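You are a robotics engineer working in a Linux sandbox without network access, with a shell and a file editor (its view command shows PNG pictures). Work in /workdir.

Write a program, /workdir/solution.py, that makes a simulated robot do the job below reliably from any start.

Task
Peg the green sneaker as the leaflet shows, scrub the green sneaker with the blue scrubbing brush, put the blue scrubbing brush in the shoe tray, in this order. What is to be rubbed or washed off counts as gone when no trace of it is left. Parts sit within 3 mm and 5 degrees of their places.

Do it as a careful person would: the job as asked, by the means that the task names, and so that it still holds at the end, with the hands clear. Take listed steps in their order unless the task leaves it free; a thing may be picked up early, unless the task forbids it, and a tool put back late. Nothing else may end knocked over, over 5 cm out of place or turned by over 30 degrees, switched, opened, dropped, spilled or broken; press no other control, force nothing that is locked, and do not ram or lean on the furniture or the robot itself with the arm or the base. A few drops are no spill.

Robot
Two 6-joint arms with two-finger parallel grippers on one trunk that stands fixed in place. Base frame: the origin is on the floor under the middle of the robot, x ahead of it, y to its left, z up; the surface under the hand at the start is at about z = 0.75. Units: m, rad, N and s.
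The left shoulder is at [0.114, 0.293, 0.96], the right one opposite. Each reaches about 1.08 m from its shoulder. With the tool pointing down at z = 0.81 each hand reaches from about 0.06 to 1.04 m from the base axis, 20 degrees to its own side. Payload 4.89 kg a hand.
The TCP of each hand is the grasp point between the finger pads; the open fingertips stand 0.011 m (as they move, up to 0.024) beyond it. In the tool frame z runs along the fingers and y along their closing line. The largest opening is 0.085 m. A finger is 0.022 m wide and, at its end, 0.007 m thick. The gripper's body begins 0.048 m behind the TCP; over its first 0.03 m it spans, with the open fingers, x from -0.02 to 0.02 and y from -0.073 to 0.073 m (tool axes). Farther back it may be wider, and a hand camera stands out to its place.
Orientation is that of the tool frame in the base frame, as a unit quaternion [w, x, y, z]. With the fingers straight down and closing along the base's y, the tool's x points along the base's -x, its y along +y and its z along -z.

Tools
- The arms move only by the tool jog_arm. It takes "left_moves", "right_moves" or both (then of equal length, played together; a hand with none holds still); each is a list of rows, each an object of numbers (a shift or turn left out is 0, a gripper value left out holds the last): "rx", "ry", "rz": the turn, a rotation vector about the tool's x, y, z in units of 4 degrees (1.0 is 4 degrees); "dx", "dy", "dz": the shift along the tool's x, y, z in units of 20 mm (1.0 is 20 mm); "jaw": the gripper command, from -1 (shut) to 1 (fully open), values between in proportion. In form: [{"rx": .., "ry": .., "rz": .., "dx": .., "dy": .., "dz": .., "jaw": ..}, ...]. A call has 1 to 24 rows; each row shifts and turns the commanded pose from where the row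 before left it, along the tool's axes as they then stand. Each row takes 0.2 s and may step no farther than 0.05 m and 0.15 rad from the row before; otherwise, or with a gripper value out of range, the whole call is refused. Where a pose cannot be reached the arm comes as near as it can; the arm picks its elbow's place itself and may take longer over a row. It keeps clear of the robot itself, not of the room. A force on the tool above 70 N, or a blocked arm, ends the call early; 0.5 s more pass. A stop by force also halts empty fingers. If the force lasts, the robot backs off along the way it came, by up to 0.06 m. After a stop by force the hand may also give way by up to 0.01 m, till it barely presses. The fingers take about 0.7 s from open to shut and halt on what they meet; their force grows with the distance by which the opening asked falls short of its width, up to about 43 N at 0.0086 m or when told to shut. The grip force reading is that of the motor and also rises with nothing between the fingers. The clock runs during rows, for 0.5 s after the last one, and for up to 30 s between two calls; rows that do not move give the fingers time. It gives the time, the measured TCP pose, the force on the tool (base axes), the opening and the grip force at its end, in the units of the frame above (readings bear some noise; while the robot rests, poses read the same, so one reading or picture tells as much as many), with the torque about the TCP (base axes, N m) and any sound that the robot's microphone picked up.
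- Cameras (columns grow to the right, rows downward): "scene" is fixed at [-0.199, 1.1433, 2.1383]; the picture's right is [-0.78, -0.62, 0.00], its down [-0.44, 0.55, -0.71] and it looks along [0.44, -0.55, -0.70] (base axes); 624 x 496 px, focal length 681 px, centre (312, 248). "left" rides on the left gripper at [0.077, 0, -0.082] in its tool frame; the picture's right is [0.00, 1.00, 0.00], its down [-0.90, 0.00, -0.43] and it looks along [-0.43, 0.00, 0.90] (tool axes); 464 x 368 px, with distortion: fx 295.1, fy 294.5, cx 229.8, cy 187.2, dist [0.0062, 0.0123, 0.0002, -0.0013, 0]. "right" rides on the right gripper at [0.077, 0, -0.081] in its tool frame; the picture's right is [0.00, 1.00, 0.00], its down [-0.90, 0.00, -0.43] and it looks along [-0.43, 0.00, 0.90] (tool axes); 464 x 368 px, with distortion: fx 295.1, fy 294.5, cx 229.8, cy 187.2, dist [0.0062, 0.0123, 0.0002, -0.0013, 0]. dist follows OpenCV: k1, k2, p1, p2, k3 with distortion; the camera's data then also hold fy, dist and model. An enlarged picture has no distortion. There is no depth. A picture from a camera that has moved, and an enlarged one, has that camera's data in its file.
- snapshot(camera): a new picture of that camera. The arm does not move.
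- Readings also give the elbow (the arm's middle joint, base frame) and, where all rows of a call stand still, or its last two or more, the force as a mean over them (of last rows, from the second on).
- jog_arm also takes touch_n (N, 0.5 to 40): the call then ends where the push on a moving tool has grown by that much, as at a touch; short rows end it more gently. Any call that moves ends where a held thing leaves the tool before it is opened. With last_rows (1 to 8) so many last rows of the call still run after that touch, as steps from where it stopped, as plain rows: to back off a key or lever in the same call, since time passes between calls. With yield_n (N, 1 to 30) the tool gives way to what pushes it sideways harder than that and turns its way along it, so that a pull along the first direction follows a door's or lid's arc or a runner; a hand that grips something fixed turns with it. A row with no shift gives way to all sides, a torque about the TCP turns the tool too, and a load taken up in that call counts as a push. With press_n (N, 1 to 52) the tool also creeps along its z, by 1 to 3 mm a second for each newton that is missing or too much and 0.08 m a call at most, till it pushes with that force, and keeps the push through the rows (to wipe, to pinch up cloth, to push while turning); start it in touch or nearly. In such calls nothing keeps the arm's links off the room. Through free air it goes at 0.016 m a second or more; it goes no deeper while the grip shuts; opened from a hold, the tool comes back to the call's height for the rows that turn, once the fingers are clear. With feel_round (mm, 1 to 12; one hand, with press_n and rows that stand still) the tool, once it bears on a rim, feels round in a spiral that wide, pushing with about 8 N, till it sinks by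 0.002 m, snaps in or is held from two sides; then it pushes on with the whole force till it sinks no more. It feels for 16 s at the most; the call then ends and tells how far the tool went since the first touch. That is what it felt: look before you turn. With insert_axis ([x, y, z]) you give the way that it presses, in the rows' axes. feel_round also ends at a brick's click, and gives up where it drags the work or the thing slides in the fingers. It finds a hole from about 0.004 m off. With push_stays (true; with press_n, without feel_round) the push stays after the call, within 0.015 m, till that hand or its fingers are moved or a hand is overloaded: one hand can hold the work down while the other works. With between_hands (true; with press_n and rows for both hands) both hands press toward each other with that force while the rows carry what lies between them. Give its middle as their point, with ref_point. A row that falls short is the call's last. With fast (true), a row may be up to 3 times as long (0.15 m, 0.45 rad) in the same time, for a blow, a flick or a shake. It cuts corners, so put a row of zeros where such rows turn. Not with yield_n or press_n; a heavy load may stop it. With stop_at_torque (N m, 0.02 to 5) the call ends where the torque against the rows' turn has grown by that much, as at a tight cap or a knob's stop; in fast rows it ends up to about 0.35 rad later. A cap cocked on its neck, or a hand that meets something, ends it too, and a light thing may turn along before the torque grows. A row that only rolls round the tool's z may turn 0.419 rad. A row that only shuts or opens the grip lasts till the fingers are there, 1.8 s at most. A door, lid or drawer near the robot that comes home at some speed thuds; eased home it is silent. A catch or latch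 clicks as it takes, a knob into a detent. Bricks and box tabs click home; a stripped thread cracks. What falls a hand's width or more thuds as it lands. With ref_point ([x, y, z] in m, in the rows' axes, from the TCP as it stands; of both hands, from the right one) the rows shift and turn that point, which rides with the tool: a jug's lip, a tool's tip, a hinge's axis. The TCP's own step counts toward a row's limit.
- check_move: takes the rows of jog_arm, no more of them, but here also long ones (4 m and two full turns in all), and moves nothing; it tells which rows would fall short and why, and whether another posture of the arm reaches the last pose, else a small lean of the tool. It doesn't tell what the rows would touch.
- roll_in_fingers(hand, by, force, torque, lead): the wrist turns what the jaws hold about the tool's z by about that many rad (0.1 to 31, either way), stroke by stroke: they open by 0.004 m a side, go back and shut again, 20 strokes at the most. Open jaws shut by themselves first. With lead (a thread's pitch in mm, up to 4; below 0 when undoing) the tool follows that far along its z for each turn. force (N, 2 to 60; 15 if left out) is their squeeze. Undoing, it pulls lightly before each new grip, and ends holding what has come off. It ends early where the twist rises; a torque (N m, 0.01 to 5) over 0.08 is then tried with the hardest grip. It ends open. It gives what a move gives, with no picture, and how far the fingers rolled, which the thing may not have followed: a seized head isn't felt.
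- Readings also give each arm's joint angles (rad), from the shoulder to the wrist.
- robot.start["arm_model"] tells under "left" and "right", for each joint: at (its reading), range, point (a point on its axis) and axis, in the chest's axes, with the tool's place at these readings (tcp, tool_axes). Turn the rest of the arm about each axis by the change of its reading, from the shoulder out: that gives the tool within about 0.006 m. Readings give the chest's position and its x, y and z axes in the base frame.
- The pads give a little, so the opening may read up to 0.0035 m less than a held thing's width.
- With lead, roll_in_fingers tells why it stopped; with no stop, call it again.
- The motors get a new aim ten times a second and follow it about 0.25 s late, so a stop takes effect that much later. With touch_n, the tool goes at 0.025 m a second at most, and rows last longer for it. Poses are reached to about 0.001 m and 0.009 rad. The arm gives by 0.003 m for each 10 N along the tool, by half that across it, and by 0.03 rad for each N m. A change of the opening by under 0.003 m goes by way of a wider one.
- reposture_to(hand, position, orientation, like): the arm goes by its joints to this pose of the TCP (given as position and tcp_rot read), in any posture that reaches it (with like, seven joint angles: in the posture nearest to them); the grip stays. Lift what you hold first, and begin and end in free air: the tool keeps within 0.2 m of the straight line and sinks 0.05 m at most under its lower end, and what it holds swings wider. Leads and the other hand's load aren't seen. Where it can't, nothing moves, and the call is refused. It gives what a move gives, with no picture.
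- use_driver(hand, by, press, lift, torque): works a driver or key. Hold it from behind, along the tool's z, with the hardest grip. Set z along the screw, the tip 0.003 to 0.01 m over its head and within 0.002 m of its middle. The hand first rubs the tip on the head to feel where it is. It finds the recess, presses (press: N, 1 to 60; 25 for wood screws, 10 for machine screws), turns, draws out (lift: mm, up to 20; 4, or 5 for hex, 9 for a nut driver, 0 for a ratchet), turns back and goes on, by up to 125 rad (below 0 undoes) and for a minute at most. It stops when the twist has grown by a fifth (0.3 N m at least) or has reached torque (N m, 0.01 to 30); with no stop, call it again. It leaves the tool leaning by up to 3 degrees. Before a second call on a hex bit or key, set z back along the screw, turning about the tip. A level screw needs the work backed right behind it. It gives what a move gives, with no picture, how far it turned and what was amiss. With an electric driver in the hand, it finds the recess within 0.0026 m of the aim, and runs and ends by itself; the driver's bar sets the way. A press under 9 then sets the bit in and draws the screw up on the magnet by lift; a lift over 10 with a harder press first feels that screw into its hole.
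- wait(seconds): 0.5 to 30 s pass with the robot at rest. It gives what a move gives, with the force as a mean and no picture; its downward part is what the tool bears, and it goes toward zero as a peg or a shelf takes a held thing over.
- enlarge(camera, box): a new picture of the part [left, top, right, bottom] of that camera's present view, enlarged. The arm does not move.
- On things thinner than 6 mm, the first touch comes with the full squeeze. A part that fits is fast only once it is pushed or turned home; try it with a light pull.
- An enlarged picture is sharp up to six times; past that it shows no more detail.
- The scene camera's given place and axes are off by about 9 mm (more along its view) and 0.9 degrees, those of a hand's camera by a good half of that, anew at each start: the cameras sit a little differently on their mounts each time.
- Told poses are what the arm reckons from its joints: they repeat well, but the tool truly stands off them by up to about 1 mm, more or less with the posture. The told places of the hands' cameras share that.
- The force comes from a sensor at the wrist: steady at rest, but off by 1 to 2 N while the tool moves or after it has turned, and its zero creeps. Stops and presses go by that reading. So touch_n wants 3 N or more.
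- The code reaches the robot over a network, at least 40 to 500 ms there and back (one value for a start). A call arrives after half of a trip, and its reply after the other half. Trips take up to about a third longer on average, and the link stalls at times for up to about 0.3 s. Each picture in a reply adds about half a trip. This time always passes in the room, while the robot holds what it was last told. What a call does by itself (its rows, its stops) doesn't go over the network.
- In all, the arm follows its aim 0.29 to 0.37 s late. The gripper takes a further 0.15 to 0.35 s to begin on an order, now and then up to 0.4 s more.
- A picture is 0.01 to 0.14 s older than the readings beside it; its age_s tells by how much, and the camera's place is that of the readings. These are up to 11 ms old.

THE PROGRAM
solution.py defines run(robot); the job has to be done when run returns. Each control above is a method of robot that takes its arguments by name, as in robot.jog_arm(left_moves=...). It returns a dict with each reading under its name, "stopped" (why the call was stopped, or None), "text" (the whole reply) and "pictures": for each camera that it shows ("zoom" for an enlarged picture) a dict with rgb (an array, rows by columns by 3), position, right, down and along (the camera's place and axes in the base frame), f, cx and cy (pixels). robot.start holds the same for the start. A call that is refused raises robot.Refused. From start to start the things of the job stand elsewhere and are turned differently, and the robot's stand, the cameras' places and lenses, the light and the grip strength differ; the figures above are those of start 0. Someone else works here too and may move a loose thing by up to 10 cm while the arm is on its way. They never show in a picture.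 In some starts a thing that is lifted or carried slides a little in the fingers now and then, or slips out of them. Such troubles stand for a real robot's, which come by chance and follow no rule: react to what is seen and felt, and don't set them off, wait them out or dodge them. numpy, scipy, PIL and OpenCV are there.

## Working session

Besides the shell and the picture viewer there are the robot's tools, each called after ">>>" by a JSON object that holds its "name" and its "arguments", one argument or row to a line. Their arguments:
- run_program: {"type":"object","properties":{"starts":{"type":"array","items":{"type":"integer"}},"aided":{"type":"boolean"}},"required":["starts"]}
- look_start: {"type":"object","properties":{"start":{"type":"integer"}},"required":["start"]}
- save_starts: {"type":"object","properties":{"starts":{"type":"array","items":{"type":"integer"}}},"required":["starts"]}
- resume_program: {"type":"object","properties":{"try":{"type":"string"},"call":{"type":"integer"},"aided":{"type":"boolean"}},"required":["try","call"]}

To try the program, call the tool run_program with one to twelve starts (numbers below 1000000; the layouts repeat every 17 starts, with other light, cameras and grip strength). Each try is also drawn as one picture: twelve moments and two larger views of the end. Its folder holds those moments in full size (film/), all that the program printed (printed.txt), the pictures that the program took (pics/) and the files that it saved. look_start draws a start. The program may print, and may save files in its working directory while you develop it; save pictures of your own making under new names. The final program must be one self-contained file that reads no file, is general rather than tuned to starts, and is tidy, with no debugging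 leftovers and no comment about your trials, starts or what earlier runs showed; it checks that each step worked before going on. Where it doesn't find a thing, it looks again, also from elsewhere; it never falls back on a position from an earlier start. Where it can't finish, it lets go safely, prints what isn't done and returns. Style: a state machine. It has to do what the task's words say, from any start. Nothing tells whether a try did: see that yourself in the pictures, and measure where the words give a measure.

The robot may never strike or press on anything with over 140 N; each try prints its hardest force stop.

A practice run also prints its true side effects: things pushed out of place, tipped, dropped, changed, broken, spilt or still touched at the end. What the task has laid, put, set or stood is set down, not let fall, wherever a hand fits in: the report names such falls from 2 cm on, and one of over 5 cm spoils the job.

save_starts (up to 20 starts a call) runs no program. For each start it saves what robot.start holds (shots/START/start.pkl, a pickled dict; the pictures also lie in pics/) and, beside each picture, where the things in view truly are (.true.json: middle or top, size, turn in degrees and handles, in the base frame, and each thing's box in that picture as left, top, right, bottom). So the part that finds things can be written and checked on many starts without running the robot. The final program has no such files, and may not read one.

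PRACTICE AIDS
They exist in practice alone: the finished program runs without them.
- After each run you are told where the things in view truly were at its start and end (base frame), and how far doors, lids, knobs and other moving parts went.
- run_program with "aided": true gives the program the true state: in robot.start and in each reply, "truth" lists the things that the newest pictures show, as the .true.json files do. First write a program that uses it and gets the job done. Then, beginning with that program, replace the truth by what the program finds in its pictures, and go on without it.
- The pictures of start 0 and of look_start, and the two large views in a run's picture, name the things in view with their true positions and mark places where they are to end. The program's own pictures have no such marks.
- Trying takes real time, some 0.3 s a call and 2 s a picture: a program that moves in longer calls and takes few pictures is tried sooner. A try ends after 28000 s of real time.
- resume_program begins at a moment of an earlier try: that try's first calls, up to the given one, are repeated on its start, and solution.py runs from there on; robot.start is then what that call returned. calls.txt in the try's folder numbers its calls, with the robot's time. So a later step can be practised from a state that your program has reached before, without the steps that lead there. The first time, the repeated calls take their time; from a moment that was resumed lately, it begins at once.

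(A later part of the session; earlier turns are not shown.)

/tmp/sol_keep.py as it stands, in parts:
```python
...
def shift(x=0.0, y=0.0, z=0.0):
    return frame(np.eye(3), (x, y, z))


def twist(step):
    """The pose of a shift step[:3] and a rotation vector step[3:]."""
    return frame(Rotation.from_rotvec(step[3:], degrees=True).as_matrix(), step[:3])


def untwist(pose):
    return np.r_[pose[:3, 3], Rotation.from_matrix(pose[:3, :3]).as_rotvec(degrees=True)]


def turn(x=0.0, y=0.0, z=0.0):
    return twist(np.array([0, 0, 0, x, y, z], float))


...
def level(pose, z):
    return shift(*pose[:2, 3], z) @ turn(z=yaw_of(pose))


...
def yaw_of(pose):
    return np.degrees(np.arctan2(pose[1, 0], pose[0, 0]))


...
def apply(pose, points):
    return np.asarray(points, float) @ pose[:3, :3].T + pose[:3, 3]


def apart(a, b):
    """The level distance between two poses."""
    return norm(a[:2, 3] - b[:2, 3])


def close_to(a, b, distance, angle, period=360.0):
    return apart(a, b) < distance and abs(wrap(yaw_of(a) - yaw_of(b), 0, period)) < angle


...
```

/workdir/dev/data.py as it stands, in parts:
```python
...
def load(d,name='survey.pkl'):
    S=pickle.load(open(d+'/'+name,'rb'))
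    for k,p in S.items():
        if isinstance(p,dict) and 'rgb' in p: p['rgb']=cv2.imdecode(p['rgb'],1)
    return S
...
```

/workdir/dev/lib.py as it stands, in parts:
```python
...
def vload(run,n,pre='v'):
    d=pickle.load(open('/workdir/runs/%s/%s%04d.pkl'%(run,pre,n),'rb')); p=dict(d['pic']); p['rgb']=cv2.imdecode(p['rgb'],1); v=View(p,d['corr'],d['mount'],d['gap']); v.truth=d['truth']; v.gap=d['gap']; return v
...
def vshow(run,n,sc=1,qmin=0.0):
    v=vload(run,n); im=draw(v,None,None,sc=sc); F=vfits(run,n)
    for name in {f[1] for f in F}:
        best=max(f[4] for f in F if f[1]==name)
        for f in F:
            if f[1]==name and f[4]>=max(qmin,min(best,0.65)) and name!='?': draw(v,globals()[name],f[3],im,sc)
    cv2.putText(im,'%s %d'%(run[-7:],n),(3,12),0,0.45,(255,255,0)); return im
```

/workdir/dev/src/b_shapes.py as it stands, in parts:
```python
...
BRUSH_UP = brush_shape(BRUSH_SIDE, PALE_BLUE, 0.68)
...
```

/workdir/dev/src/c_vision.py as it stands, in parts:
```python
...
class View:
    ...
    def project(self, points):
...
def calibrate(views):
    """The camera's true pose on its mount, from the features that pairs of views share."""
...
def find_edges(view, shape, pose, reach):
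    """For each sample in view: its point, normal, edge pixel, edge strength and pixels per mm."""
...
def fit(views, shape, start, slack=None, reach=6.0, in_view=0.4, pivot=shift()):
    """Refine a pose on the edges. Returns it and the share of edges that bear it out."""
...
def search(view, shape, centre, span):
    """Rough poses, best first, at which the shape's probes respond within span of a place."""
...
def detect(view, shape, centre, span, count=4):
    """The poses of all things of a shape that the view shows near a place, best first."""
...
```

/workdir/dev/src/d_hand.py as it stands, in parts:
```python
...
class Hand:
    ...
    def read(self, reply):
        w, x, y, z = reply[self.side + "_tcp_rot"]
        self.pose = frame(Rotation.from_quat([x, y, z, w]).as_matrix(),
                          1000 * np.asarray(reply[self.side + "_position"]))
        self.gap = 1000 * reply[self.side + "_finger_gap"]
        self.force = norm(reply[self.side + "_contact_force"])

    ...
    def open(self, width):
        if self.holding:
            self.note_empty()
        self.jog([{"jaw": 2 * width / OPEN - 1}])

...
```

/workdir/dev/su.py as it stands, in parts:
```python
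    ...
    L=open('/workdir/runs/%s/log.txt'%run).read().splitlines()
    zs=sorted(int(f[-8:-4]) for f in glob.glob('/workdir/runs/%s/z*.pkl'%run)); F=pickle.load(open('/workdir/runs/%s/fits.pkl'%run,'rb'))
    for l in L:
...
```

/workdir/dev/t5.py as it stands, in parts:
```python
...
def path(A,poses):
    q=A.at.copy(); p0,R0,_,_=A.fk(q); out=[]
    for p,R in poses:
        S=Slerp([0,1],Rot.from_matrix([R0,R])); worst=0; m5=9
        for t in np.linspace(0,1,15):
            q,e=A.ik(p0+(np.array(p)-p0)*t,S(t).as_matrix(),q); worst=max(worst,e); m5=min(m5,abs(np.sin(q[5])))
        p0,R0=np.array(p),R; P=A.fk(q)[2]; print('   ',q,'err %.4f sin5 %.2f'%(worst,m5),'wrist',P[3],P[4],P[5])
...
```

View /tmp/m.png

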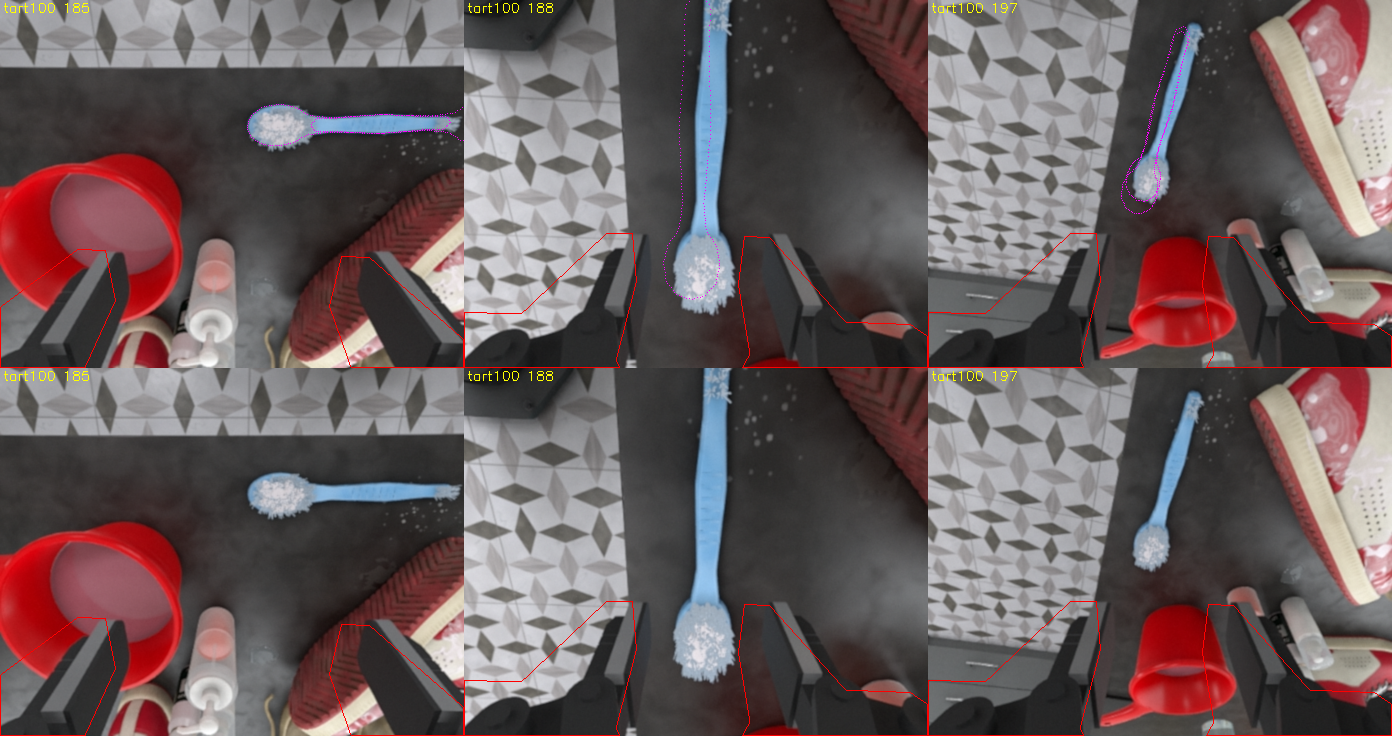

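```bash
cd /workdir/dev; ./py <<'E'
for d in sorted(glob.glob('/workdir/runs/04[25]_*')+glob.glob('/workdir/runs/03[89]_*')):
    run=os.path.basename(d); L=open(d+'/log.txt').read().splitlines()
    i=next((i for i,l in enumerate(L) if 'STATE take_brush' in l),None)
    if i is None: continue
    ns=[int(x.split()[0]) for x in L[i:i+40] if 'snapshot' in x][1:7]
    V=[vload(run,n) for n in ns]; c,m=calibrate(V[:5])
    print(run,m,untwist(c))
run='045_start100'
ims=[vshow(run,n,1,2) for n in (175,177,179,181,183,185)]
cv2.imwrite('/tmp/m.png',np.vstack([np.hstack(ims[:3]),np.hstack(ims[3:])])[...,::-1])
E
```

```text
038_start57 492 [ 2.94 -1.89 -6.8   0.73 -0.03 -1.54]
038_start62 695 [-2.73  0.29  1.8  -0.32 -0.27  0.22]
038_start70 432 [ 2.95 -1.29 -3.33  0.05  0.09 -0.78]
038_start72 627 [-3.88  0.44  1.22  0.06 -0.07 -0.46]
039_start43 275 [ 8.2  -1.12 -8.32  0.22 -0.57  0.85]
039_start45 392 [ 4.62  3.71  1.79  0.17  0.16 -0.92]
039_start68 202 [ 4.51 -1.44 -0.72 -0.56 -0.13 -2.33]
039_start69 355 [ 6.66  4.68 11.98 -0.25 -0.28 -0.25]
039_start71 411 [ 2.95 -0.8   6.53  0.12 -0.09  0.83]
039_start73 761 [-1.94 -5.18 -3.53  0.23  0.14 -0.32]
039_start75 486 [ 4.81  4.36 -0.81 -0.14  0.04  0.78]
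039_start76 548 [ 1.12  2.26 -0.5   0.23 -0.29  0.52]
042_start77 314 [-0.69 -0.21  4.62 -0.43 -0.05 -0.49]
042_start78 525 [ 1.13 -3.39 -2.92 -0.26  0.06 -2.04]
042_start79 556 [-4.99  0.99 -1.66  0.28  0.24 -0.25]
042_start80 330 [ 2.26  3.24  3.53  0.38 -0.12 -1.36]
042_start81 762 [ 5.43  0.48 -0.25  0.1  -0.39  0.43]
042_start82 685 [-2.43 -0.27  1.48  0.37 -0.51 -0.37]
042_start83 317 [ 5.01 -3.25  8.08  0.18 -0.1  -1.19]
042_start84 384 [-0.86  3.39  4.62 -0.31  0.33 -0.04]
045_start100 311 [ 2.02 -3.76  5.95  0.54 -0.2  -1.39]
045_start101 424 [ 3.57 -0.4   0.3   0.12 -0.3  -1.67]
045_start102 466 [ 0.66  2.53 -4.94 -0.16  0.34 -0.34]
045_start103 429 [-2.26  3.14 -0.46  0.19 -0.14 -1.1 ]
045_start104 502 [ 4.   -1.2  -6.05  0.25 -0.31  0.94]
045_start106 659 [-4.57  3.36 -0.22 -0.05 -0.52 -0.25]
045_start107 693 [ 0.87  2.2  -7.73 -0.46 -0.43 -0.19]
```

View /tmp/m.png

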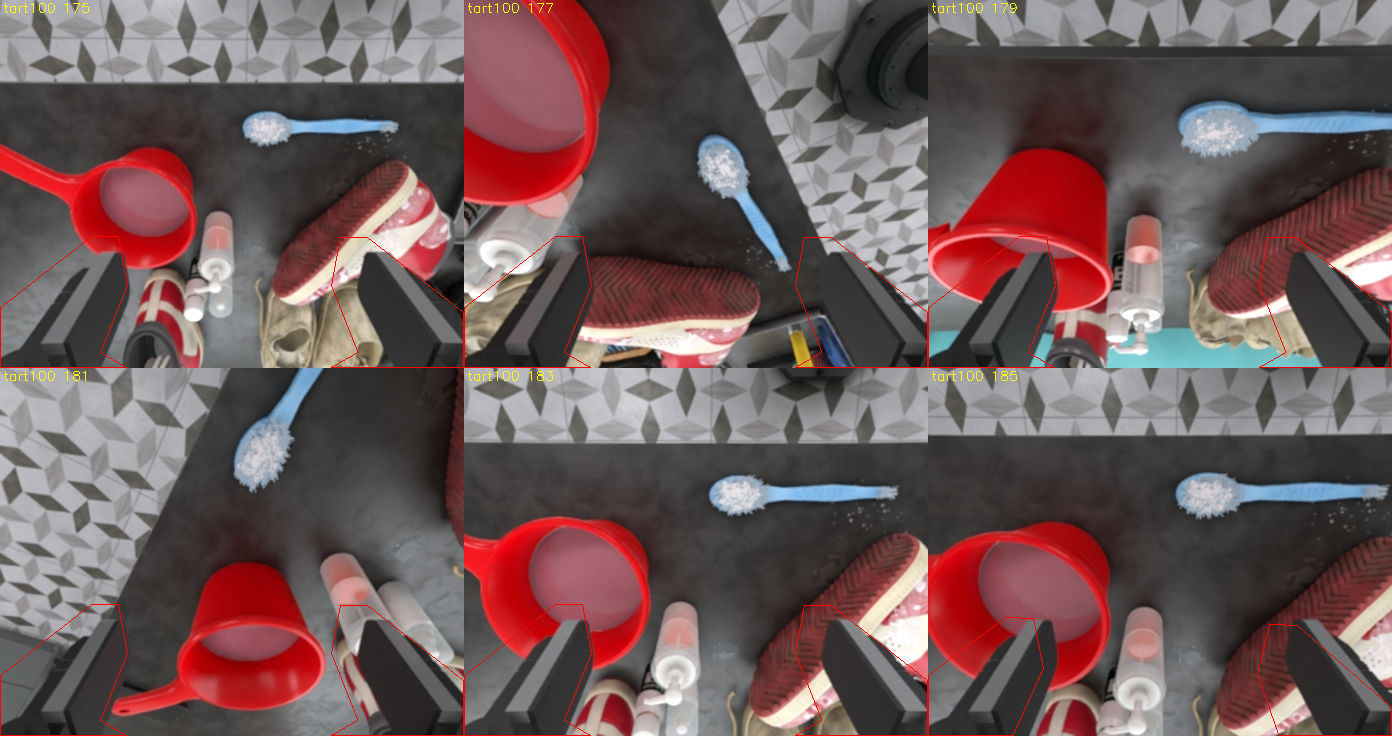

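```bash
cd /workdir/dev; cat > rc.py <<'E'
from lib import *
import re
def tour(run,side='right'):
    d='/workdir/runs/'+run; L=open(d+'/log.txt').read().splitlines()
    if side=='left': return [vload(run,int(x.split()[0])) for x in L[:60] if 'snapshot' in x][:8]
    i=next((i for i,l in enumerate(L) if 'STATE take_brush' in l),None)
    if i is None: return None
    ns=[int(x.split()[0]) for x in L[i:i+60] if 'snapshot' in x][1:8]
    return [vload(run,n) for n in ns]
def pairs_of(views):
    sift = cv2.SIFT_create(contrastThreshold=0.015, enable_precise_upscale=True)
    rays, marks = [], []
    for view in views:
        grey = cv2.createCLAHE(2.0, (4, 4)).apply(cv2.cvtColor(view.rgb, cv2.COLOR_RGB2GRAY))
        keys, mark = sift.detectAndCompute(grey, cv2.erode(view.free, np.ones((15, 15))))
        flat = cv2.undistortPoints(np.array([[key.pt] for key in keys]), view.matrix, view.dist)
        rays.append(np.c_[flat[:, 0], np.ones(len(keys))])
        marks.append(np.sqrt(mark / mark.sum(1, keepdims=True)))
    pairs = []
    for i, j in itertools.combinations(range(len(views)), 2):
        gap = np.sqrt(np.maximum(2 - 2 * marks[i] @ marks[j].T, 0))
        best, (first, second) = gap.argmin(1), np.sort(gap, 1)[:, :2].T
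        good = np.flatnonzero((first < 0.8 * second) & (gap.argmin(0)[best] == np.arange(len(best))))
        pairs += [np.r_[i, j, rays[i][k], rays[j][best[k]]] for k in good]
    return np.array(pairs)
def misses(views,step,pairs):
        told = np.array([view.told for view in views])
        one, two = (told @ twist(step))[pairs[:, :2].astype(int).T]
        a = np.einsum("nij,nj->ni", one[:, :3, :3], pairs[:, 2:5] / norm(pairs[:, 2:5], axis=1)[:, None])
        b = np.einsum("nij,nj->ni", two[:, :3, :3], pairs[:, 5:8] / norm(pairs[:, 5:8], axis=1)[:, None])
        base, normal = two[:, :3, 3] - one[:, :3, 3], np.cross(a, b)
        spread = np.hypot(norm(np.cross(base, a), axis=1), norm(np.cross(base, b), axis=1))
        reach = (np.cross(base, b) * normal).sum(1) / ((normal ** 2).sum(1) + 1e-12)
        return views[0].matrix[0, 0] * (base * normal).sum(1) / (spread + 1e-9), reach
def brush_cal(V,start,step0=np.zeros(6)):
    """joint fit of the camera correction and the brush on its edges"""
    x=np.r_[step0,0,0,0]
    def setc(x):
        for v in V: v.pose=v.told@twist(x[:6])
        return start@shift(x[6],x[7])@turn(z=x[8])
    for span in (14,12,10,8,6,4,3,2,2):
        P=setc(x); E=[find_edges(v,BRUSH_UP,P,span) for v in V]
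        def res(x):
            P=setc(x)
            return np.r_[np.concatenate([np.clip(2*s-0.3,0,1)**.5*np.arcsinh(((v.project(apply(P,p))-f)*n).sum(1)/(0.3*span))*0.3*span for v,(p,n,f,s,sc) in zip(V,E)])/2,x[:6]/(6,6,6,.7,.7,.7)]
        x=least_squares(res,x).x
    return x[:6],setc(x)
E
./py <<'E'
from rc import *
V=tour('045_start100'); P=pairs_of(V[:5]); c=untwist(calibrate(V[:5])[0]); print(c)
s,B=brush_cal(V,shift(569,-286,750)@turn(z=91)); print(s,B[:3,3],yaw_of(B))
for name,st in(('sift',c),('brush',s)):
    m,r=misses(V[:5],st,P); print(name)
    for k in np.unique(P[:,:2]@(10,1)):
        g=P[:,:2]@(10,1)==k; near=(r>150)&(r<650); far=(r>650)&(r<1600)
        print('  ',int(k),g.sum(),'near',(g&near&(abs(m)<1.5)).sum(),'far',(g&far&(abs(m)<1.5)).sum(), 'med',np.median(m[g&near&(abs(m)<15)]).round(2) if (g&near&(abs(m)<15)).any() else '')
E
```

```text
[ 2.02 -3.76  5.95  0.54 -0.2  -1.39]
[-2.53 -2.55 23.29  0.78 -0.44 -0.07] [ 569.48 -289.03  750.  ] 90.88986474974772
sift
   1 106 near 40 far 12 med -0.56
   2 43 near 20 far 1 med 0.0
   3 98 near 6 far 2 med -1.91
   4 184 near 122 far 25 med 0.37
   12 41 near 21 far 0 med 0.28
   13 69 near 26 far 0 med 0.67
   14 101 near 50 far 4 med -0.09
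   23 22 near 3 far 0 med -1.91
   24 48 near 18 far 0 med 0.46
   34 65 near 1 far 3 med -1.68
brush
   1 106 near 48 far 17 med 0.07
   2 43 near 19 far 1 med 0.65
   3 98 near 21 far 25 med 0.43
   4 184 near 127 far 22 med -0.06
   12 41 near 19 far 0 med 0.6
   13 69 near 3 far 0 med 9.77
   14 101 near 50 far 10 med 0.09
   23 22 near 8 far 0 med 0.21
   24 48 near 19 far 0 med 0.28
   34 65 near 14 far 14 med 0.66
```

```bash
cd /workdir/dev; cat > rc2.py <<'E'
from rc import *
out={}
for d in sorted(glob.glob('/workdir/runs/0[234]*_*')):
    run=os.path.basename(d)
    if not os.path.exists(d+'/log.txt') or 'STATE survey' not in open(d+'/log.txt').read(): continue
    for side in('left','right'):
        try:
            V=tour(run,side)
            if not V or len(V)<7: continue
            n=7 if side=='left' else 5
            key=(run.split('_')[1],side)
            out[key]=dict(run=run,told=np.array([v.told for v in V[:n]]),pairs=pairs_of(V[:n]),f=V[0].matrix[0,0],used=untwist(inv(V[-1].told)@V[-1].pose))
            if side=='right':
                t=[x for x in V[5].truth if 'brush' in x['name']]
                F=[f for f in pickle.load(open(d+'/fits.pkl','rb')) if f[1]=='BRUSH_UP' and f[4]>0.75]
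                if not F: continue
                s,B=brush_cal(V,level(F[0][3],750),out[key]['used']); s,B=brush_cal(V,B,s); out[key]['ref']=s
        except Exception as e: print(run,side,repr(e)[:80])
pickle.dump(out,open('tours.pkl','wb')); print(len(out))
E
time python rc2.py; ./py <<'E'
T=pickle.load(open('tours.pkl','rb'))
for side in('left','right'):
    A=np.array([v.get('ref',v['used']) for k,v in T.items() if k[1]==side]); print(side,len(A),A.std(0),abs(A).max(0))
A=np.array([v['ref']-v['used'] for k,v in T.items() if 'ref' in v]); print(A.mean(0),A.std(0)); 
for k,v in T.items():
    if 'ref' in v and abs(v['ref']-v['used'])[:3].max()>5: print(k,v['ref'],v['used'])
E
```

```text
81
left 46 [2.62 3.16 4.95 0.32 0.32 0.28] [ 6.19  8.9  12.43  0.74  1.01  0.72]
right 35 [3.31 2.42 5.11 0.4  0.27 0.29] [ 7.38  6.52 23.29  1.05  0.76  0.74]
[-0.39 -1.08  9.94  0.2  -0.07  0.37] [1.79 1.59 3.99 0.18 0.23 0.91]
('start28', 'right') [ 4.21 -2.4   7.71  0.57  0.01  0.08] [ 1.43  4.8  -0.05  0.21  0.2  -0.15]
('start43', 'right') [ 7.25 -3.76 -1.27  0.07 -0.26 -0.09] [ 8.2  -1.12 -8.32  0.22 -0.57  0.85]
('start45', 'right') [ 4.53  3.61  7.92  0.38 -0.05 -0.08] [ 4.62  3.71  1.79  0.17  0.16 -0.92]
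('start20', 'right') [ 4.56 -0.34  5.67  0.83  0.13  0.12] [ 3.26 -0.59 -0.39  0.61  0.4   0.06]
('start23', 'right') [-0.17 -0.31 13.48 -0.34 -0.44 -0.09] [ 1.19  1.46 -1.32 -0.55 -0.56 -0.5 ]
('start36', 'right') [ 1.45  1.58 10.49  0.35  0.1  -0.58] [ 3.2   2.73 -8.   -0.1  -0.38  0.05]
('start49', 'right') [-0.99 -2.33 11.12 -0.14 -0.53 -0.27] [ 0.31 -1.6  -0.49 -0.28 -0.53 -0.46]
('start57', 'right') [ 1.14 -3.65 12.    1.05  0.05 -0.5 ] [ 2.94 -1.89 -6.8   0.73 -0.03 -1.54]
('start61', 'right') [ 1.09 -0.86 16.84  0.4   0.17 -0.19] [ 1.26 -2.19  5.4  -0.15  0.62 -1.87]
('start62', 'right') [ 0.48 -1.4  15.95 -0.08 -0.76 -0.13] [-2.73  0.29  1.8  -0.32 -0.27  0.22]
('start70', 'right') [ 0.78  0.42  6.9   0.52  0.3  -0.25] [ 2.95 -1.29 -3.33  0.05  0.09 -0.78]
('start72', 'right') [-4.49 -0.08  7.98  0.21 -0.13 -0.03] [-3.88  0.44  1.22  0.06 -0.07 -0.46]
('start69', 'right') [ 7.34  2.52 18.09 -0.26 -0.5   0.04] [ 6.66  4.68 11.98 -0.25 -0.28 -0.25]
('start71', 'right') [ 6.08 -2.1  13.33  0.18 -0.29 -0.16] [ 2.95 -0.8   6.53  0.12 -0.09  0.83]
('start73', 'right') [-2.04 -6.52  4.85  0.28  0.05 -0.08] [-1.94 -5.18 -3.53  0.23  0.14 -0.32]
('start75', 'right') [ 7.38  2.7  11.45  0.12 -0.26 -0.06] [ 4.81  4.36 -0.81 -0.14  0.04  0.78]
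('start76', 'right') [ 2.65  1.96 13.27  0.71 -0.43 -0.17] [ 1.12  2.26 -0.5   0.23 -0.29  0.52]
('start77', 'right') [-1.54 -4.47 11.82 -0.71  0.09 -0.34] [-0.69 -0.21  4.62 -0.43 -0.05 -0.49]
('start78', 'right') [-0.65 -3.86 12.14  0.23 -0.08 -0.22] [ 1.13 -3.39 -2.92 -0.26  0.06 -2.04]
('start79', 'right') [-2.72 -0.52  7.68  0.41 -0.21 -0.  ] [-4.99  0.99 -1.66  0.28  0.24 -0.25]
('start81', 'right') [ 5.5  -0.57 12.12  0.41 -0.27 -0.37] [ 5.43  0.48 -0.25  0.1  -0.39  0.43]
('start82', 'right') [-2.35 -0.14 12.72  0.78 -0.47 -0.57] [-2.43 -0.27  1.48  0.37 -0.51 -0.37]
('start83', 'right') [ 2.72 -3.33 19.23  0.45 -0.14 -0.36] [ 5.01 -3.25  8.08  0.18 -0.1  -1.19]
('start84', 'right') [-0.95  0.97 11.41 -0.28  0.21  0.45] [-0.86  3.39  4.62 -0.31  0.33 -0.04]
('start89', 'right') [ 3.09 -0.42 11.65  0.21 -0.43 -0.13] [ 5.2   1.33  3.18  0.22 -0.64 -0.43]
('start86', 'right') [-3.44 -3.05 12.76 -0.13 -0.1   0.7 ] [-3.27 -2.84  4.88 -0.38  0.02  0.21]
('start100', 'right') [-2.53 -2.55 23.29  0.78 -0.44 -0.07] [ 2.02 -3.76  5.95  0.54 -0.2  -1.39]
('start101', 'right') [ 1.77 -2.21  7.92  0.16 -0.49  0.13] [ 3.57 -0.4   0.3   0.12 -0.3  -1.67]
('start102', 'right') [-0.01  1.76  2.63 -0.01  0.23  0.31] [ 0.66  2.53 -4.94 -0.16  0.34 -0.34]
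('start103', 'right') [-2.14  2.72  5.89  0.41 -0.47  0.21] [-2.26  3.14 -0.46  0.19 -0.14 -1.1 ]
('start104', 'right') [ 3.71 -2.04  9.56  0.63  0.14 -0.74] [ 4.   -1.2  -6.05  0.25 -0.31  0.94]
('start106', 'right') [-4.93  2.01  7.29  0.02 -0.56  0.09] [-4.57  3.36 -0.22 -0.05 -0.52 -0.25]
('start107', 'right') [-0.45  0.04  0.99 -0.49 -0.3  -0.04] [ 0.87  2.2  -7.73 -0.46 -0.43 -0.19]
real	1m46.829s
user	3m19.597s
sys	0m2.429s
```

```bash
cd /workdir/dev; cat > rc3.py <<'E'
from lib import *
T=pickle.load(open('tours.pkl','rb'))
def cal(t,far=650,prior=(8,8,8,1,1,1),stages=((15,3),(4,1),(1.5,.4)),cap=60,starts=(0,),pw=1):
    told,pairs,f=t['told'],t['pairs'],t['f']
    def misses(step,pairs):
        one, two = (told @ twist(step))[pairs[:, :2].astype(int).T]
        a = np.einsum("nij,nj->ni", one[:, :3, :3], pairs[:, 2:5] / norm(pairs[:, 2:5], axis=1)[:, None])
        b = np.einsum("nij,nj->ni", two[:, :3, :3], pairs[:, 5:8] / norm(pairs[:, 5:8], axis=1)[:, None])
        base, normal = two[:, :3, 3] - one[:, :3, 3], np.cross(a, b)
        spread = np.hypot(norm(np.cross(base, a), axis=1), norm(np.cross(base, b), axis=1))
        reach = (np.cross(base, b) * normal).sum(1) / ((normal ** 2).sum(1) + 1e-12)
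        return f * (base * normal).sum(1) / (spread + 1e-9), reach
    res=[]
    for z in starts:
        step=np.array([0,0,z,0,0,0.])
        for limit,scale in stages:
            miss,reach=misses(step,pairs)
            kept=pairs[(abs(miss)<limit)&(reach>150)&(reach<far)]
            _,group,size=np.unique(kept[:,:2]@(100,1),return_inverse=True,return_counts=True)
            weight=np.sqrt(np.minimum(1,cap/size[group]))
            step=least_squares(lambda s:np.r_[weight*np.arcsinh(misses(s,kept)[0]/scale),pw*s/prior],step).x
        res.append((len(kept),step))
    return max(res,key=lambda r:r[0])[1]
def ev(name,**k):
    D=np.array([cal(t,**k)-t['ref']+(0,0,10.5,0,0,0) for t in T.values() if 'ref' in t])
    # error of a point 190 mm ahead, a little up in the picture
    P=np.array([0,-20,200.]); E=np.array([apply(twist(d),P)-P for d in D])
    L=np.array([cal(t,**k)-t['used'] for key,t in T.items() if key[1]=='left'])
    print('%-28s'%name,'rms',np.sqrt((D**2).mean(0)),'pt rms',np.sqrt((E**2).mean(0)),'max',abs(E).max(0),'| left change',np.sqrt((L**2).mean(0))[[0,1,3,4,5]])
if __name__=='__main__':
    ev('none',pw=1e3)
    ev('now')
    ev('far',far=1600)
    ev('prior',prior=np.array((3,3,5,.3,.3,.3)))
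    ev('prior x3',prior=np.array((3,3,5,.3,.3,.3)),pw=3)
    ev('far prior',far=1600,prior=np.array((3,3,5,.3,.3,.3)))
    ev('far prior x3',far=1600,prior=np.array((3,3,5,.3,.3,.3)),pw=3)
E
time python rc3.py
```

```text
none                         rms [3.49 2.51 5.12 0.46 0.33 0.3 ] pt rms [3.48 3.13 5.11] max [ 6.84  7.48 12.54] | left change [2.65 3.17 0.32 0.32 0.29]
now                          rms [1.77 1.5  4.01 0.27 0.24 0.98] pt rms [1.42 1.82 3.98] max [4.92 3.29 8.2 ] | left change [0. 0. 0. 0. 0.]
far                          rms [1.68 1.68 4.18 0.27 0.25 0.79] pt rms [1.49 1.88 4.16] max [5.29 3.34 8.41] | left change [0.02 0.06 0.01 0.   0.  ]
prior                        rms [1.88 1.61 4.04 0.27 0.23 0.59] pt rms [1.39 1.85 4.01] max [5.15 3.42 8.25] | left change [0.02 0.08 0.01 0.   0.  ]
prior x3                     rms [1.65 1.87 3.95 0.29 0.25 0.33] pt rms [1.15 1.95 3.93] max [5.44 4.21 9.6 ] | left change [0.15 0.62 0.06 0.03 0.02]
far prior                    rms [1.53 1.67 4.18 0.26 0.23 0.45] pt rms [1.3  1.88 4.15] max [5.39 3.45 8.09] | left change [0.03 0.1  0.01 0.01 0.  ]
far prior x3                 rms [1.55 1.81 3.96 0.28 0.24 0.31] pt rms [1.11 1.93 3.94] max [5.45 4.22 9.62] | left change [0.14 0.63 0.06 0.03 0.02]
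real	0m32.136s
user	0m32.033s
sys	0m0.036s
```

```bash
cd /workdir/dev; cat > rc4.py <<'E'
from rc import *
T=pickle.load(open('tours.pkl','rb'))
rows={}
for k,t in T.items():
    if k[1]!='right': continue
    V=tour(t['run']); f,h=V[5],V[6]
    tr=[x for x in f.truth if 'brush' in x['name']]
    B=shift(tr[0]['centre'][0]*1000,tr[0]['centre'][1]*1000,750)@turn(z=tr[0]['yaw']) if tr else None
    for v in(f,h): v.pose=v.told
    o=k[0]
    for sz in(1,6,12):
        S=BRUSH_UP._replace(slack=(30,30,sz,0.3,0.3,15))
        d=detect(f,S,shift(570,-420,760),200,5)
        if not d: o+=' | none'; continue
        q0=fit([f],S,d[0],in_view=.8)[1]
        p,q=fit([h],S,level(d[0],750),reach=16)
        e=(inv(B)@p)[:2,3] if B is not None else np.full(2,np.nan)
        rows.setdefault(sz,[]).append([q0,q,apart(p,d[0]),*e,p[2,3]-750])
        o+=' | %d %.2f %.2f d%.0f e%5.1f %5.1f z%3.0f'%(len(d),q0,q,apart(p,d[0]),*e,p[2,3]-750)
    print(o)
for sz,r in rows.items():
    r=np.array(r); print(sz,'mean',np.nanmean(r,0),'sd',np.nanstd(r,0),'min',np.nanmin(r,0),'max',np.nanmax(r,0))
E
time python rc4.py
```

```text
start28 | 1 0.80 0.00 d0 e -4.1   4.9 z  0 | none | none
start43 | 1 0.88 0.81 d8 e -2.4   6.4 z -1 | 1 0.87 0.78 d11 e -4.8   6.5 z -6 | 1 0.87 0.79 d11 e -4.7   6.5 z -6
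start45 | 1 0.81 0.80 d7 e  1.8   5.9 z -1 | 1 0.85 0.80 d9 e  0.1   5.9 z -5 | 1 0.85 0.80 d9 e -0.3   5.9 z -6
start20 | 1 0.88 0.80 d10 e -4.8   5.6 z -0 | 1 0.91 0.78 d9 e -6.3   5.7 z -4 | 1 0.91 0.77 d9 e -5.5   5.6 z  4
start23 | 2 0.84 0.80 d8 e  5.4  -1.8 z -0 | 2 0.83 0.66 d4 e -1.6  -1.8 z  7 | 2 0.84 0.65 d4 e -1.9  -1.8 z  7
start36 | 1 0.82 0.80 d5 e  2.3   1.4 z -1 | 1 0.81 0.72 d6 e -4.2   1.3 z  3 | 2 0.81 0.72 d6 e -4.3   1.3 z  3
start49 | 2 0.86 0.81 d6 e -1.1  -3.3 z -0 | 2 0.90 0.78 d7 e -2.4  -3.4 z -3 | 2 0.89 0.78 d7 e -2.6  -3.4 z -4
start57 | 2 0.84 0.79 d7 e -5.7   1.8 z -0 | 2 0.84 0.78 d7 e -6.8   1.7 z -3 | 2 0.85 0.77 d7 e -7.0   1.7 z -3
start61 | 1 0.77 0.79 d2 e -1.2   1.0 z  0 | 1 0.81 0.80 d4 e -0.3   1.0 z  2 | 1 0.82 0.80 d5 e -0.2   1.0 z  2
start62 | 1 0.80 0.80 d7 e  1.4  -3.7 z  0 | 1 0.81 0.80 d5 e  1.5  -3.7 z  0 | 1 0.81 0.79 d4 e  1.3  -3.7 z  0
start70 | 2 0.82 0.80 d4 e -3.5   1.7 z -1 | 2 0.84 0.80 d5 e -5.2   1.6 z -5 | 2 0.84 0.79 d6 e -6.0   1.6 z -7
start72 | 1 0.88 0.80 d5 e  1.4  -3.5 z -0 | 1 0.88 0.80 d4 e  0.3  -3.6 z -3 | 1 0.89 0.80 d4 e  0.1  -3.6 z -3
start68 | 1 0.85 0.82 d2 e  0.9   0.4 z -1 | 1 0.85 0.79 d2 e -1.8   0.3 z -7 | 1 0.84 0.80 d3 e -2.2   0.3 z -9
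start69 | 1 0.78 0.79 d11 e  5.0   7.2 z  1 | 1 0.82 0.79 d12 e  7.4   7.1 z  5 | 1 0.85 0.79 d12 e  7.7   7.0 z  6
start71 | 1 0.86 0.81 d7 e -0.8   5.6 z -0 | 1 0.92 0.53 d5 e -5.2   5.8 z  9 | 1 0.92 0.57 d4 e -5.6   5.6 z 12
start73 | 1 0.88 0.77 d8 e -6.8  -0.6 z -0 | 1 0.89 0.76 d9 e -8.1  -0.6 z -3 | 1 0.90 0.76 d9 e -8.3  -0.6 z -3
start75 | 1 0.80 0.80 d9 e  5.3   6.0 z -0 | 1 0.82 0.81 d11 e  4.1   6.1 z -3 | 1 0.82 0.81 d11 e  3.9   6.1 z -4
start76 | 1 0.79 0.80 d2 e  1.3  -0.2 z -0 | 1 0.81 0.80 d2 e  0.6  -0.2 z -2 | 1 0.79 0.80 d3 e  0.5  -0.2 z -2
start77 | 1 0.81 0.79 d3 e  1.2  -0.5 z  1 | 1 0.86 0.80 d3 e  3.3  -0.5 z  5 | 1 0.85 0.79 d3 e  3.6  -0.5 z  6
start78 | 1 0.76 0.80 d6 e -2.8  -2.7 z -0 | 1 0.81 0.80 d4 e -4.1  -2.9 z -3 | 1 0.82 0.80 d4 e -4.2  -2.9 z -4
start79 | 1 0.81 0.81 d7 e -1.0  -3.3 z -0 | 1 0.83 0.78 d5 e -2.7  -3.4 z -4 | 1 0.83 0.79 d5 e -2.9  -3.4 z -5
start80 | 1 0.84 0.80 d4 e  2.0   0.6 z -0 | 1 0.85 0.80 d3 e  0.6   0.5 z -4 | 1 0.86 0.80 d3 e  0.4   0.5 z -4
start81 | 1 0.79 0.81 d5 e -1.2   5.4 z -0 | 1 0.83 0.80 d6 e -1.5   5.4 z -1 | 1 0.84 0.80 d7 e -1.5   5.4 z -1
start82 | 1 0.78 0.80 d8 e -1.5  -5.0 z -0 | 1 0.81 0.80 d5 e -1.9  -5.1 z -1 | 1 0.81 0.80 d5 e -2.0  -5.1 z -1
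start83 | 1 0.81 0.77 d5 e -4.0   1.8 z  1 | 2 0.87 0.80 d3 e -1.3   1.8 z  5 | 2 0.86 0.80 d3 e -0.9   1.8 z  6
start84 | 1 0.81 0.79 d5 e  3.2   1.5 z -0 | 1 0.81 0.80 d5 e  2.8   1.5 z -1 | 1 0.90 0.59 d7 e -0.7   1.7 z 10
start89 | 1 0.87 0.80 d3 e  1.1   2.7 z -0 | 1 0.91 0.80 d3 e  1.0   2.7 z -0 | 1 0.91 0.80 d3 e  1.0   2.7 z -0
start86 | 1 0.79 0.80 d1 e  0.9  -3.6 z  0 | 1 0.85 0.80 d1 e  2.0  -3.5 z  3 | 1 0.86 0.80 d1 e  2.2  -3.5 z  3
start100 | 1 0.80 0.77 d7 e  nan   nan z  1 | 1 0.89 0.80 d6 e  nan   nan z  7 | 1 0.89 0.80 d6 e  nan   nan z  7
start101 | 1 0.80 0.80 d1 e  nan   nan z -0 | 1 0.84 0.80 d2 e  nan   nan z -2 | 1 0.84 0.80 d2 e  nan   nan z -2
start102 | 1 0.85 0.81 d3 e  nan   nan z -1 | 1 0.84 0.80 d5 e  nan   nan z -8 | 1 0.84 0.78 d6 e  nan   nan z -3
start103 | 1 0.84 0.80 d5 e  nan   nan z -1 | 1 0.86 0.80 d2 e  nan   nan z -6 | 1 0.89 0.80 d1 e  nan   nan z -7
start104 | 2 0.82 0.80 d5 e  nan   nan z -1 | 2 0.82 0.77 d8 e  nan   nan z -6 | 2 0.82 0.77 d8 e  nan   nan z -7
start106 | 1 0.90 0.80 d10 e  nan   nan z -1 | 1 0.90 0.57 d4 e  nan   nan z  7 | 1 0.90 0.58 d4 e  nan   nan z  8
start107 | 1 0.93 0.82 d3 e  nan   nan z -0 | 1 0.90 0.64 d2 e  nan   nan z  3 | 1 0.90 0.66 d3 e  nan   nan z  3
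1 mean [ 0.83  0.78  5.38 -0.28  1.12 -0.22] sd [0.04 0.13 2.74 3.17 3.61 0.4 ] min [ 0.76  0.    0.   -6.76 -5.04 -0.71] max [ 0.93  0.82 11.44  5.41  7.16  0.74]
6 mean [ 0.85  0.77  5.25 -1.28  0.97 -0.73] sd [0.03 0.07 2.74 3.57 3.63 4.58] min [ 0.81  0.53  0.61 -8.1  -5.08 -7.98] max [ 0.92  0.81 11.56  7.4   7.06  9.03]
12 mean [ 0.86  0.76  5.39 -1.48  0.96 -0.11] sd [0.03 0.07 2.86 3.55 3.62 5.39] min [ 0.79  0.57  0.63 -8.26 -5.08 -8.55] max [ 0.92  0.81 12.14  7.68  7.05 12.22]
real	0m30.306s
user	0m30.395s
sys	0m0.076s
```

```bash
cd /workdir/dev; cat > rc5.py <<'E'
from rc import *
T=pickle.load(open('tours.pkl','rb'))
R={0:[],4:[],5:[]}
for k,t in T.items():
    if k[1]!='right' or k[0]=='start28': continue
    V=tour(t['run']); o=k[0]
    for v in V: v.pose=v.told
    ref=None
    for i in(5,4,0):
        f=V[i]; S=BRUSH_UP
        fits=[fit([f],S,r,reach=8,in_view=.8) for r in itertools.islice(search(f,S,shift(570,-420,760),200),5)]
        if ref is None: ref=max(fits,key=lambda e:e[1])[0]
        good=max([q for p,q in fits if close_to(p,ref,12,5)]+[0]); bad=max([q for p,q in fits if not close_to(p,ref,12,5)]+[0])
        o+=' | %.2f %.2f'%(good,bad); R[i].append((good,bad,good-bad))
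    print(o)
for i,r in R.items(): r=np.array(r); print(i,r.mean(0),r.min(0),r.max(0))
E
time python rc5.py | tail -40
```

```text
start43 | 0.88 0.52 | 0.88 0.51 | 0.86 0.56
start45 | 0.81 0.58 | 0.87 0.58 | 0.83 0.63
start20 | 0.88 0.62 | 0.93 0.54 | 0.86 0.60
start23 | 0.84 0.70 | 0.90 0.60 | 0.82 0.60
start36 | 0.82 0.68 | 0.83 0.65 | 0.81 0.59
start49 | 0.86 0.73 | 0.88 0.66 | 0.85 0.63
start57 | 0.84 0.71 | 0.88 0.62 | 0.82 0.59
start61 | 0.78 0.52 | 0.80 0.59 | 0.80 0.57
start62 | 0.80 0.55 | 0.80 0.54 | 0.79 0.54
start70 | 0.82 0.73 | 0.84 0.68 | 0.81 0.62
start72 | 0.88 0.60 | 0.93 0.54 | 0.86 0.58
start68 | 0.86 0.55 | 0.88 0.51 | 0.85 0.58
start69 | 0.78 0.53 | 0.80 0.52 | 0.78 0.58
start71 | 0.85 0.62 | 0.93 0.55 | 0.83 0.58
start73 | 0.88 0.61 | 0.92 0.53 | 0.85 0.59
start75 | 0.80 0.57 | 0.86 0.55 | 0.81 0.60
start76 | 0.78 0.60 | 0.84 0.62 | 0.77 0.63
start77 | 0.80 0.52 | 0.81 0.53 | 0.82 0.57
start78 | 0.76 0.57 | 0.82 0.59 | 0.79 0.59
start79 | 0.81 0.57 | 0.85 0.62 | 0.82 0.57
start80 | 0.84 0.50 | 0.87 0.51 | 0.84 0.58
start81 | 0.79 0.57 | 0.86 0.57 | 0.79 0.60
start82 | 0.77 0.57 | 0.84 0.58 | 0.78 0.60
start83 | 0.81 0.65 | 0.82 0.62 | 0.82 0.59
start84 | 0.81 0.54 | 0.86 0.54 | 0.82 0.58
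start89 | 0.87 0.64 | 0.91 0.55 | 0.85 0.59
start86 | 0.79 0.52 | 0.84 0.53 | 0.82 0.58
start100 | 0.80 0.62 | 0.81 0.61 | 0.82 0.57
start101 | 0.80 0.53 | 0.85 0.55 | 0.81 0.57
start102 | 0.85 0.53 | 0.91 0.54 | 0.84 0.58
start103 | 0.84 0.50 | 0.87 0.52 | 0.85 0.55
start104 | 0.82 0.69 | 0.84 0.69 | 0.81 0.61
start106 | 0.90 0.60 | 0.94 0.55 | 0.88 0.59
start107 | 0.93 0.60 | 0.96 0.50 | 0.88 0.58
0 [0.82 0.59 0.24] [0.77 0.54 0.15] [0.88 0.63 0.31]
4 [0.87 0.57 0.29] [0.8  0.5  0.15] [0.96 0.69 0.46]
5 [0.83 0.59 0.24] [0.76 0.5  0.09] [0.93 0.73 0.36]
real	0m24.236s
user	0m24.317s
sys	0m0.078s
```

```bash
cd /workdir/dev; W=200 ./lg 045_start106 226 242 | grep -v "  fit" | cut -c1-330; W=200 ./lg 045_start107 192 206 | grep -v "  fit" | cut -c1-330; grep -l "leant" /workdir/runs/045*/log.txt
```

```text
 226 390.6 jog r 1 -1.0 [ 520.9 -506. 774.6] F [0.5,-0.4,-0.3] M [0.06,0.07,-0.01] gap 0.0218 43.2 
 226 390.6 STATE hand_over
 227 392.1 jog r 3 [ 521. -505.9 814.8] F [-0.3,0.1,-1.1] M [-0.03,-0.03,-0.02] gap 0.0218 42.8 
 228 396.5 jog r 17 [ 587.5 -330.1 1000.3] F [-0.2,-1.7,-0.1] M [0.24,-0.12,-0.06] gap 0.0218 42.4 
 229 400.8 jog r 17 [ 587.7 -330.5 1000.7] F [0.3,0.3,3.3] M [-0.65,-0.07,0.09] gap 0.0222 42.7 
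 230 402.5 jog l 1 0.6470588235294117 [ 660.5 419.7 1068.1] F [4.4,3.4,-6.8] M [-0.55,0.73,0.06] gap 0.0706 0.1 
 231 407.2 jog l 19 [ 640.2 -206.8 1044.2] F [2.0,6.4,-7.9] M [-1.28,-0.37,-0.45] gap 0.0706 0.0 
 232 407.2 fit BRUSH_DOWN (599.0 -336.8 999.7 | yaw 178.6 tilt 69.4) q 0.87 d [-2.6 1.8 -1.4 -0.6 -1.4 0.2]
 232 407.2 fit BRUSH_DOWN (599.9 -338.9 999.0 | yaw 179.3 tilt 69.5) q 0.87 d [-9. 1.9 -0.1 -0.4 11.3 0.2]
 232 407.2 fit BRUSH_DOWN (598.2 -335.5 1000.1 | yaw 178.4 tilt 68.9) q 0.83 d [ 3.5 1.7 -2. -1. -13.6 0.1]
 232 407.2 fit BRUSH_DOWN (599.2 -336.9 999.7 | yaw 178.6 tilt 69.4) q 0.87 d [ 9.2 1.8 -1.5 -0.5 -1.4 0.2]
 232 407.2 fit BRUSH_DOWN (600.2 -339.1 999.0 | yaw 179.3 tilt 69.6) q 0.86 d [ 2.7 1.9 -0.3 -0.3 11.3 0.2]
 232 407.2 fit BRUSH_DOWN (604.6 -333.1 1000.9 | yaw -169.7 tilt 69.5) q 0.43 d [ 8.6 1.7 -0.9 -0.8 -1. 0.3]
 232 407.2 fit BRUSH_DOWN (598.8 -336.7 999.7 | yaw 178.6 tilt 69.3) q 0.88 d [-14.4 1.8 -1.3 -0.7 -1.4 0.2]
 232 407.2 fit BRUSH_DOWN (598.5 -338.3 999.1 | yaw 174.2 tilt 69.1) q 0.69 d [-19.5 1.7 0.1 -1. 5.9 0.3]
 232 407.2 fit BRUSH_DOWN (597.9 -335.4 1000.1 | yaw 178.5 tilt 68.8) q 0.83 d [ -8.3 1.7 -1.8 -1.1 -13.6 0.1]
 233 409.5 jog l 4 [ 665.9 -273.2 1022.4] F [2.5,6.3,-7.8] M [-1.28,-0.32,-0.49] gap 0.0706 0.0 
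 234 411.6 jog l 6 {'touch_n': 4} [ 673.7 -300.1 1012.7] F [0.4,-0.1,-0.6] M [-0.06,0.0,-0.05] gap 0.0706 0.2 
 235 414.0 jog l 1 -1.0 [ 673.7 -299.9 1012.5] F [-0.3,0.4,-0.4] M [0.18,-0.01,-0.03] gap 0.0468 42.9 
 236 415.7 jog r 1 0.17647058823529416 [ 587.8 -330.5 1000.6] F [0.4,-0.5,4.1] M [-0.77,-0.1,0.08] gap 0.0499 0.0 
 237 417.3 jog r 3 [ 588.2 -376.9 983.6] F [0.6,0.7,4.1] M [-0.68,-0.11,0.14] gap 0.0499 0.1 row 3 (right hand): the arm was blocked {'the right wrist leant on something,up to 27 N': '','stops so far'
 237 417.3 SETBACK stopped in row 3 (right hand): the arm was blocked; the commanded pose is now the measured one
 238 418.4 jog r 1 [ 587.9 -377.3 983.6] F [0.8,0.6,3.7] M [-0.63,-0.11,0.16] gap 0.0499 0.1 {'stops so far': '1'}
 239 419.5 jog l 1 [ 673.8 -299.8 1012.5] F [-0.1,0.3,-0.2] M [-0.02,-0.04,0.0] gap 0.0468 42.8 {'stops so far': '1'}
 239 419.5 STATE scrub
 240 422.2 jog l 9 [ 583.4 15.5 1057.6] F [2.1,-3.3,1.3] M [0.4,0.41,-0.09] gap 0.0468 42.6 {'stops so far': '1'}
 241 422.2 fit SNEAKER (561.6 15.2 771.8 | yaw -90.0 tilt 0.0) q 0.73 d [-0.1 0.1 -0.2 -0. -0. -0. ]
 241 422.2 fit SNEAKER (561.6 15.2 771.8 | yaw -90.0 tilt 0.0) q 0.73 d [-3.1 0.1 -0.2 -0. -0. -0. ]
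 242 424.9 jog l 6 [515.6 59.3 931. ] F [2.5,-3.5,0.5] M [0.42,0.48,0.04] gap 0.0468 42.4 {'stops so far': '1'}
 192 360.2 jog r 1 -1.0 [ 513.1 -510.1 775.4] F [0.7,-0.1,-0.1] M [0.04,0.09,-0.02] gap 0.022 37.9 
 192 360.2 STATE hand_over
 193 361.9 jog r 3 [ 512.9 -509.9 814.9] F [0.6,-0.8,0.0] M [0.1,0.11,-0.01] gap 0.022 37.9 
 194 366.3 jog r 17 [ 584.1 -329.6 999.2] F [0.5,-0.6,-0.8] M [0.0,0.1,-0.03] gap 0.022 37.8 
 195 370.8 jog r 17 [ 584.9 -330.3 1000.1] F [-3.1,-3.4,1.3] M [-0.55,0.17,-0.52] gap 0.022 37.9 
 196 372.7 jog l 1 0.6470588235294117 [ 661.1 420.4 1066.7] F [1.6,0.2,-1.3] M [0.22,0.34,0.06] gap 0.0704 0.2 
 197 377.7 jog l 19 [ 639. -205.8 1045. ] F [-0.9,-1.9,-3.4] M [-0.08,-0.07,0.08] gap 0.0704 0.1 
 198 377.7 fit BRUSH_DOWN (596.3 -336.0 997.8 | yaw 179.7 tilt 70.4) q 0.87 d [-2. -0.1 -1.4 0.4 -0.6 0.7]
 198 377.7 fit BRUSH_DOWN (597.5 -338.4 997.1 | yaw -179.7 tilt 70.8) q 0.85 d [-8.7 0.1 -0.4 0.8 12. 0.6]
 198 377.7 fit BRUSH_DOWN (595.6 -334.4 997.7 | yaw 179.7 tilt 69.2) q 0.80 d [ 3.9 -0.7 -1.6 -0.9 -12.6 0.6]
 198 377.7 fit BRUSH_DOWN (596.5 -336.2 997.8 | yaw 179.7 tilt 70.5) q 0.87 d [ 9.7 -0. -1.5 0.5 -0.6 0.7]
 198 377.7 fit BRUSH_DOWN (597.9 -338.7 997.0 | yaw -179.7 tilt 70.8) q 0.85 d [ 2.8 0.1 -0.7 0.9 12.1 0.6]
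 198 377.7 fit BRUSH_DOWN (599.6 -333.0 998.8 | yaw -170.1 tilt 70.8) q 0.45 d [11.6 -0.2 -0.9 0.4 -1.7 0.6]
 198 377.7 fit BRUSH_DOWN (596.0 -335.8 997.8 | yaw 179.6 tilt 70.4) q 0.87 d [-13.8 -0.1 -1.1 0.3 -0.7 0.7]
 198 377.7 fit BRUSH_DOWN (597.1 -338.0 997.2 | yaw -179.8 tilt 70.7) q 0.84 d [-20.2 0. -0.1 0.7 11.9 0.6]
 198 377.7 fit BRUSH_DOWN (595.4 -334.5 997.8 | yaw 179.8 tilt 69.2) q 0.85 d [ -7.9 -0.6 -1.7 -0.9 -12.5 0.7]
 199 380.3 jog l 4 [ 662.3 -270.5 1020.1] F [-1.4,-1.8,-3.8] M [-0.14,-0.1,0.11] gap 0.0704 0.0 
 200 382.9 jog l 7 {'touch_n': 4} [ 670.6 -297.1 1009.9] F [-0.1,0.0,0.8] M [0.09,0.02,0.03] gap 0.0704 0.0 
 201 385.3 jog l 1 -1.0 [ 670.7 -297. 1009.9] F [-0.7,0.0,0.4] M [-0.31,0.18,0.16] gap 0.0468 37.9 
 202 387.2 jog r 1 0.17647058823529416 [ 584.5 -330.3 999.6] F [-1.9,-3.1,1.7] M [-0.56,0.08,-0.35] gap 0.05 0.0 
 203 389.8 jog r 3 [ 584.5 -394.8 976.1] F [-3.1,-3.6,1.2] M [-0.52,0.16,-0.51] gap 0.05 0.0 {'the right wrist leant on something,up to 10 N': ''}
 204 393.5 jog l 13 [ 600.3 -49.9 1031.2] F [3.3,0.7,2.2] M [-0.13,0.42,0.2] gap 0.0468 37.7 
 205 396.0 jog r 24 [ 541.6 -441.2 1004.6] F [-1.4,-7.0,2.5] M [-0.8,0.33,0.49] gap 0.05 0.0 {'the right wrist leant on something,up to 8 N': ''}
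 205 396.0 REACH 2.049,-0.335,0.346,-3.058] | right_elbow: [0.234,-0.6241,1.2899] | right hand out of reach,approached as far as the arm can: row 7 (row 7: joint 6 at its end (1 is at the shoulder); s
 206 400.2 jog r 15 [ 429.3 -559.6 1080. ] F [1.9,-1.0,1.1] M [0.05,0.29,-0.03] gap 0.05 0.1 
 206 400.2 STATE scrub
/workdir/runs/045_start101/log.txt
/workdir/runs/045_start102/log.txt
/workdir/runs/045_start103/log.txt
/workdir/runs/045_start104/log.txt
/workdir/runs/045_start106/log.txt
/workdir/runs/045_start107/log.txt
```

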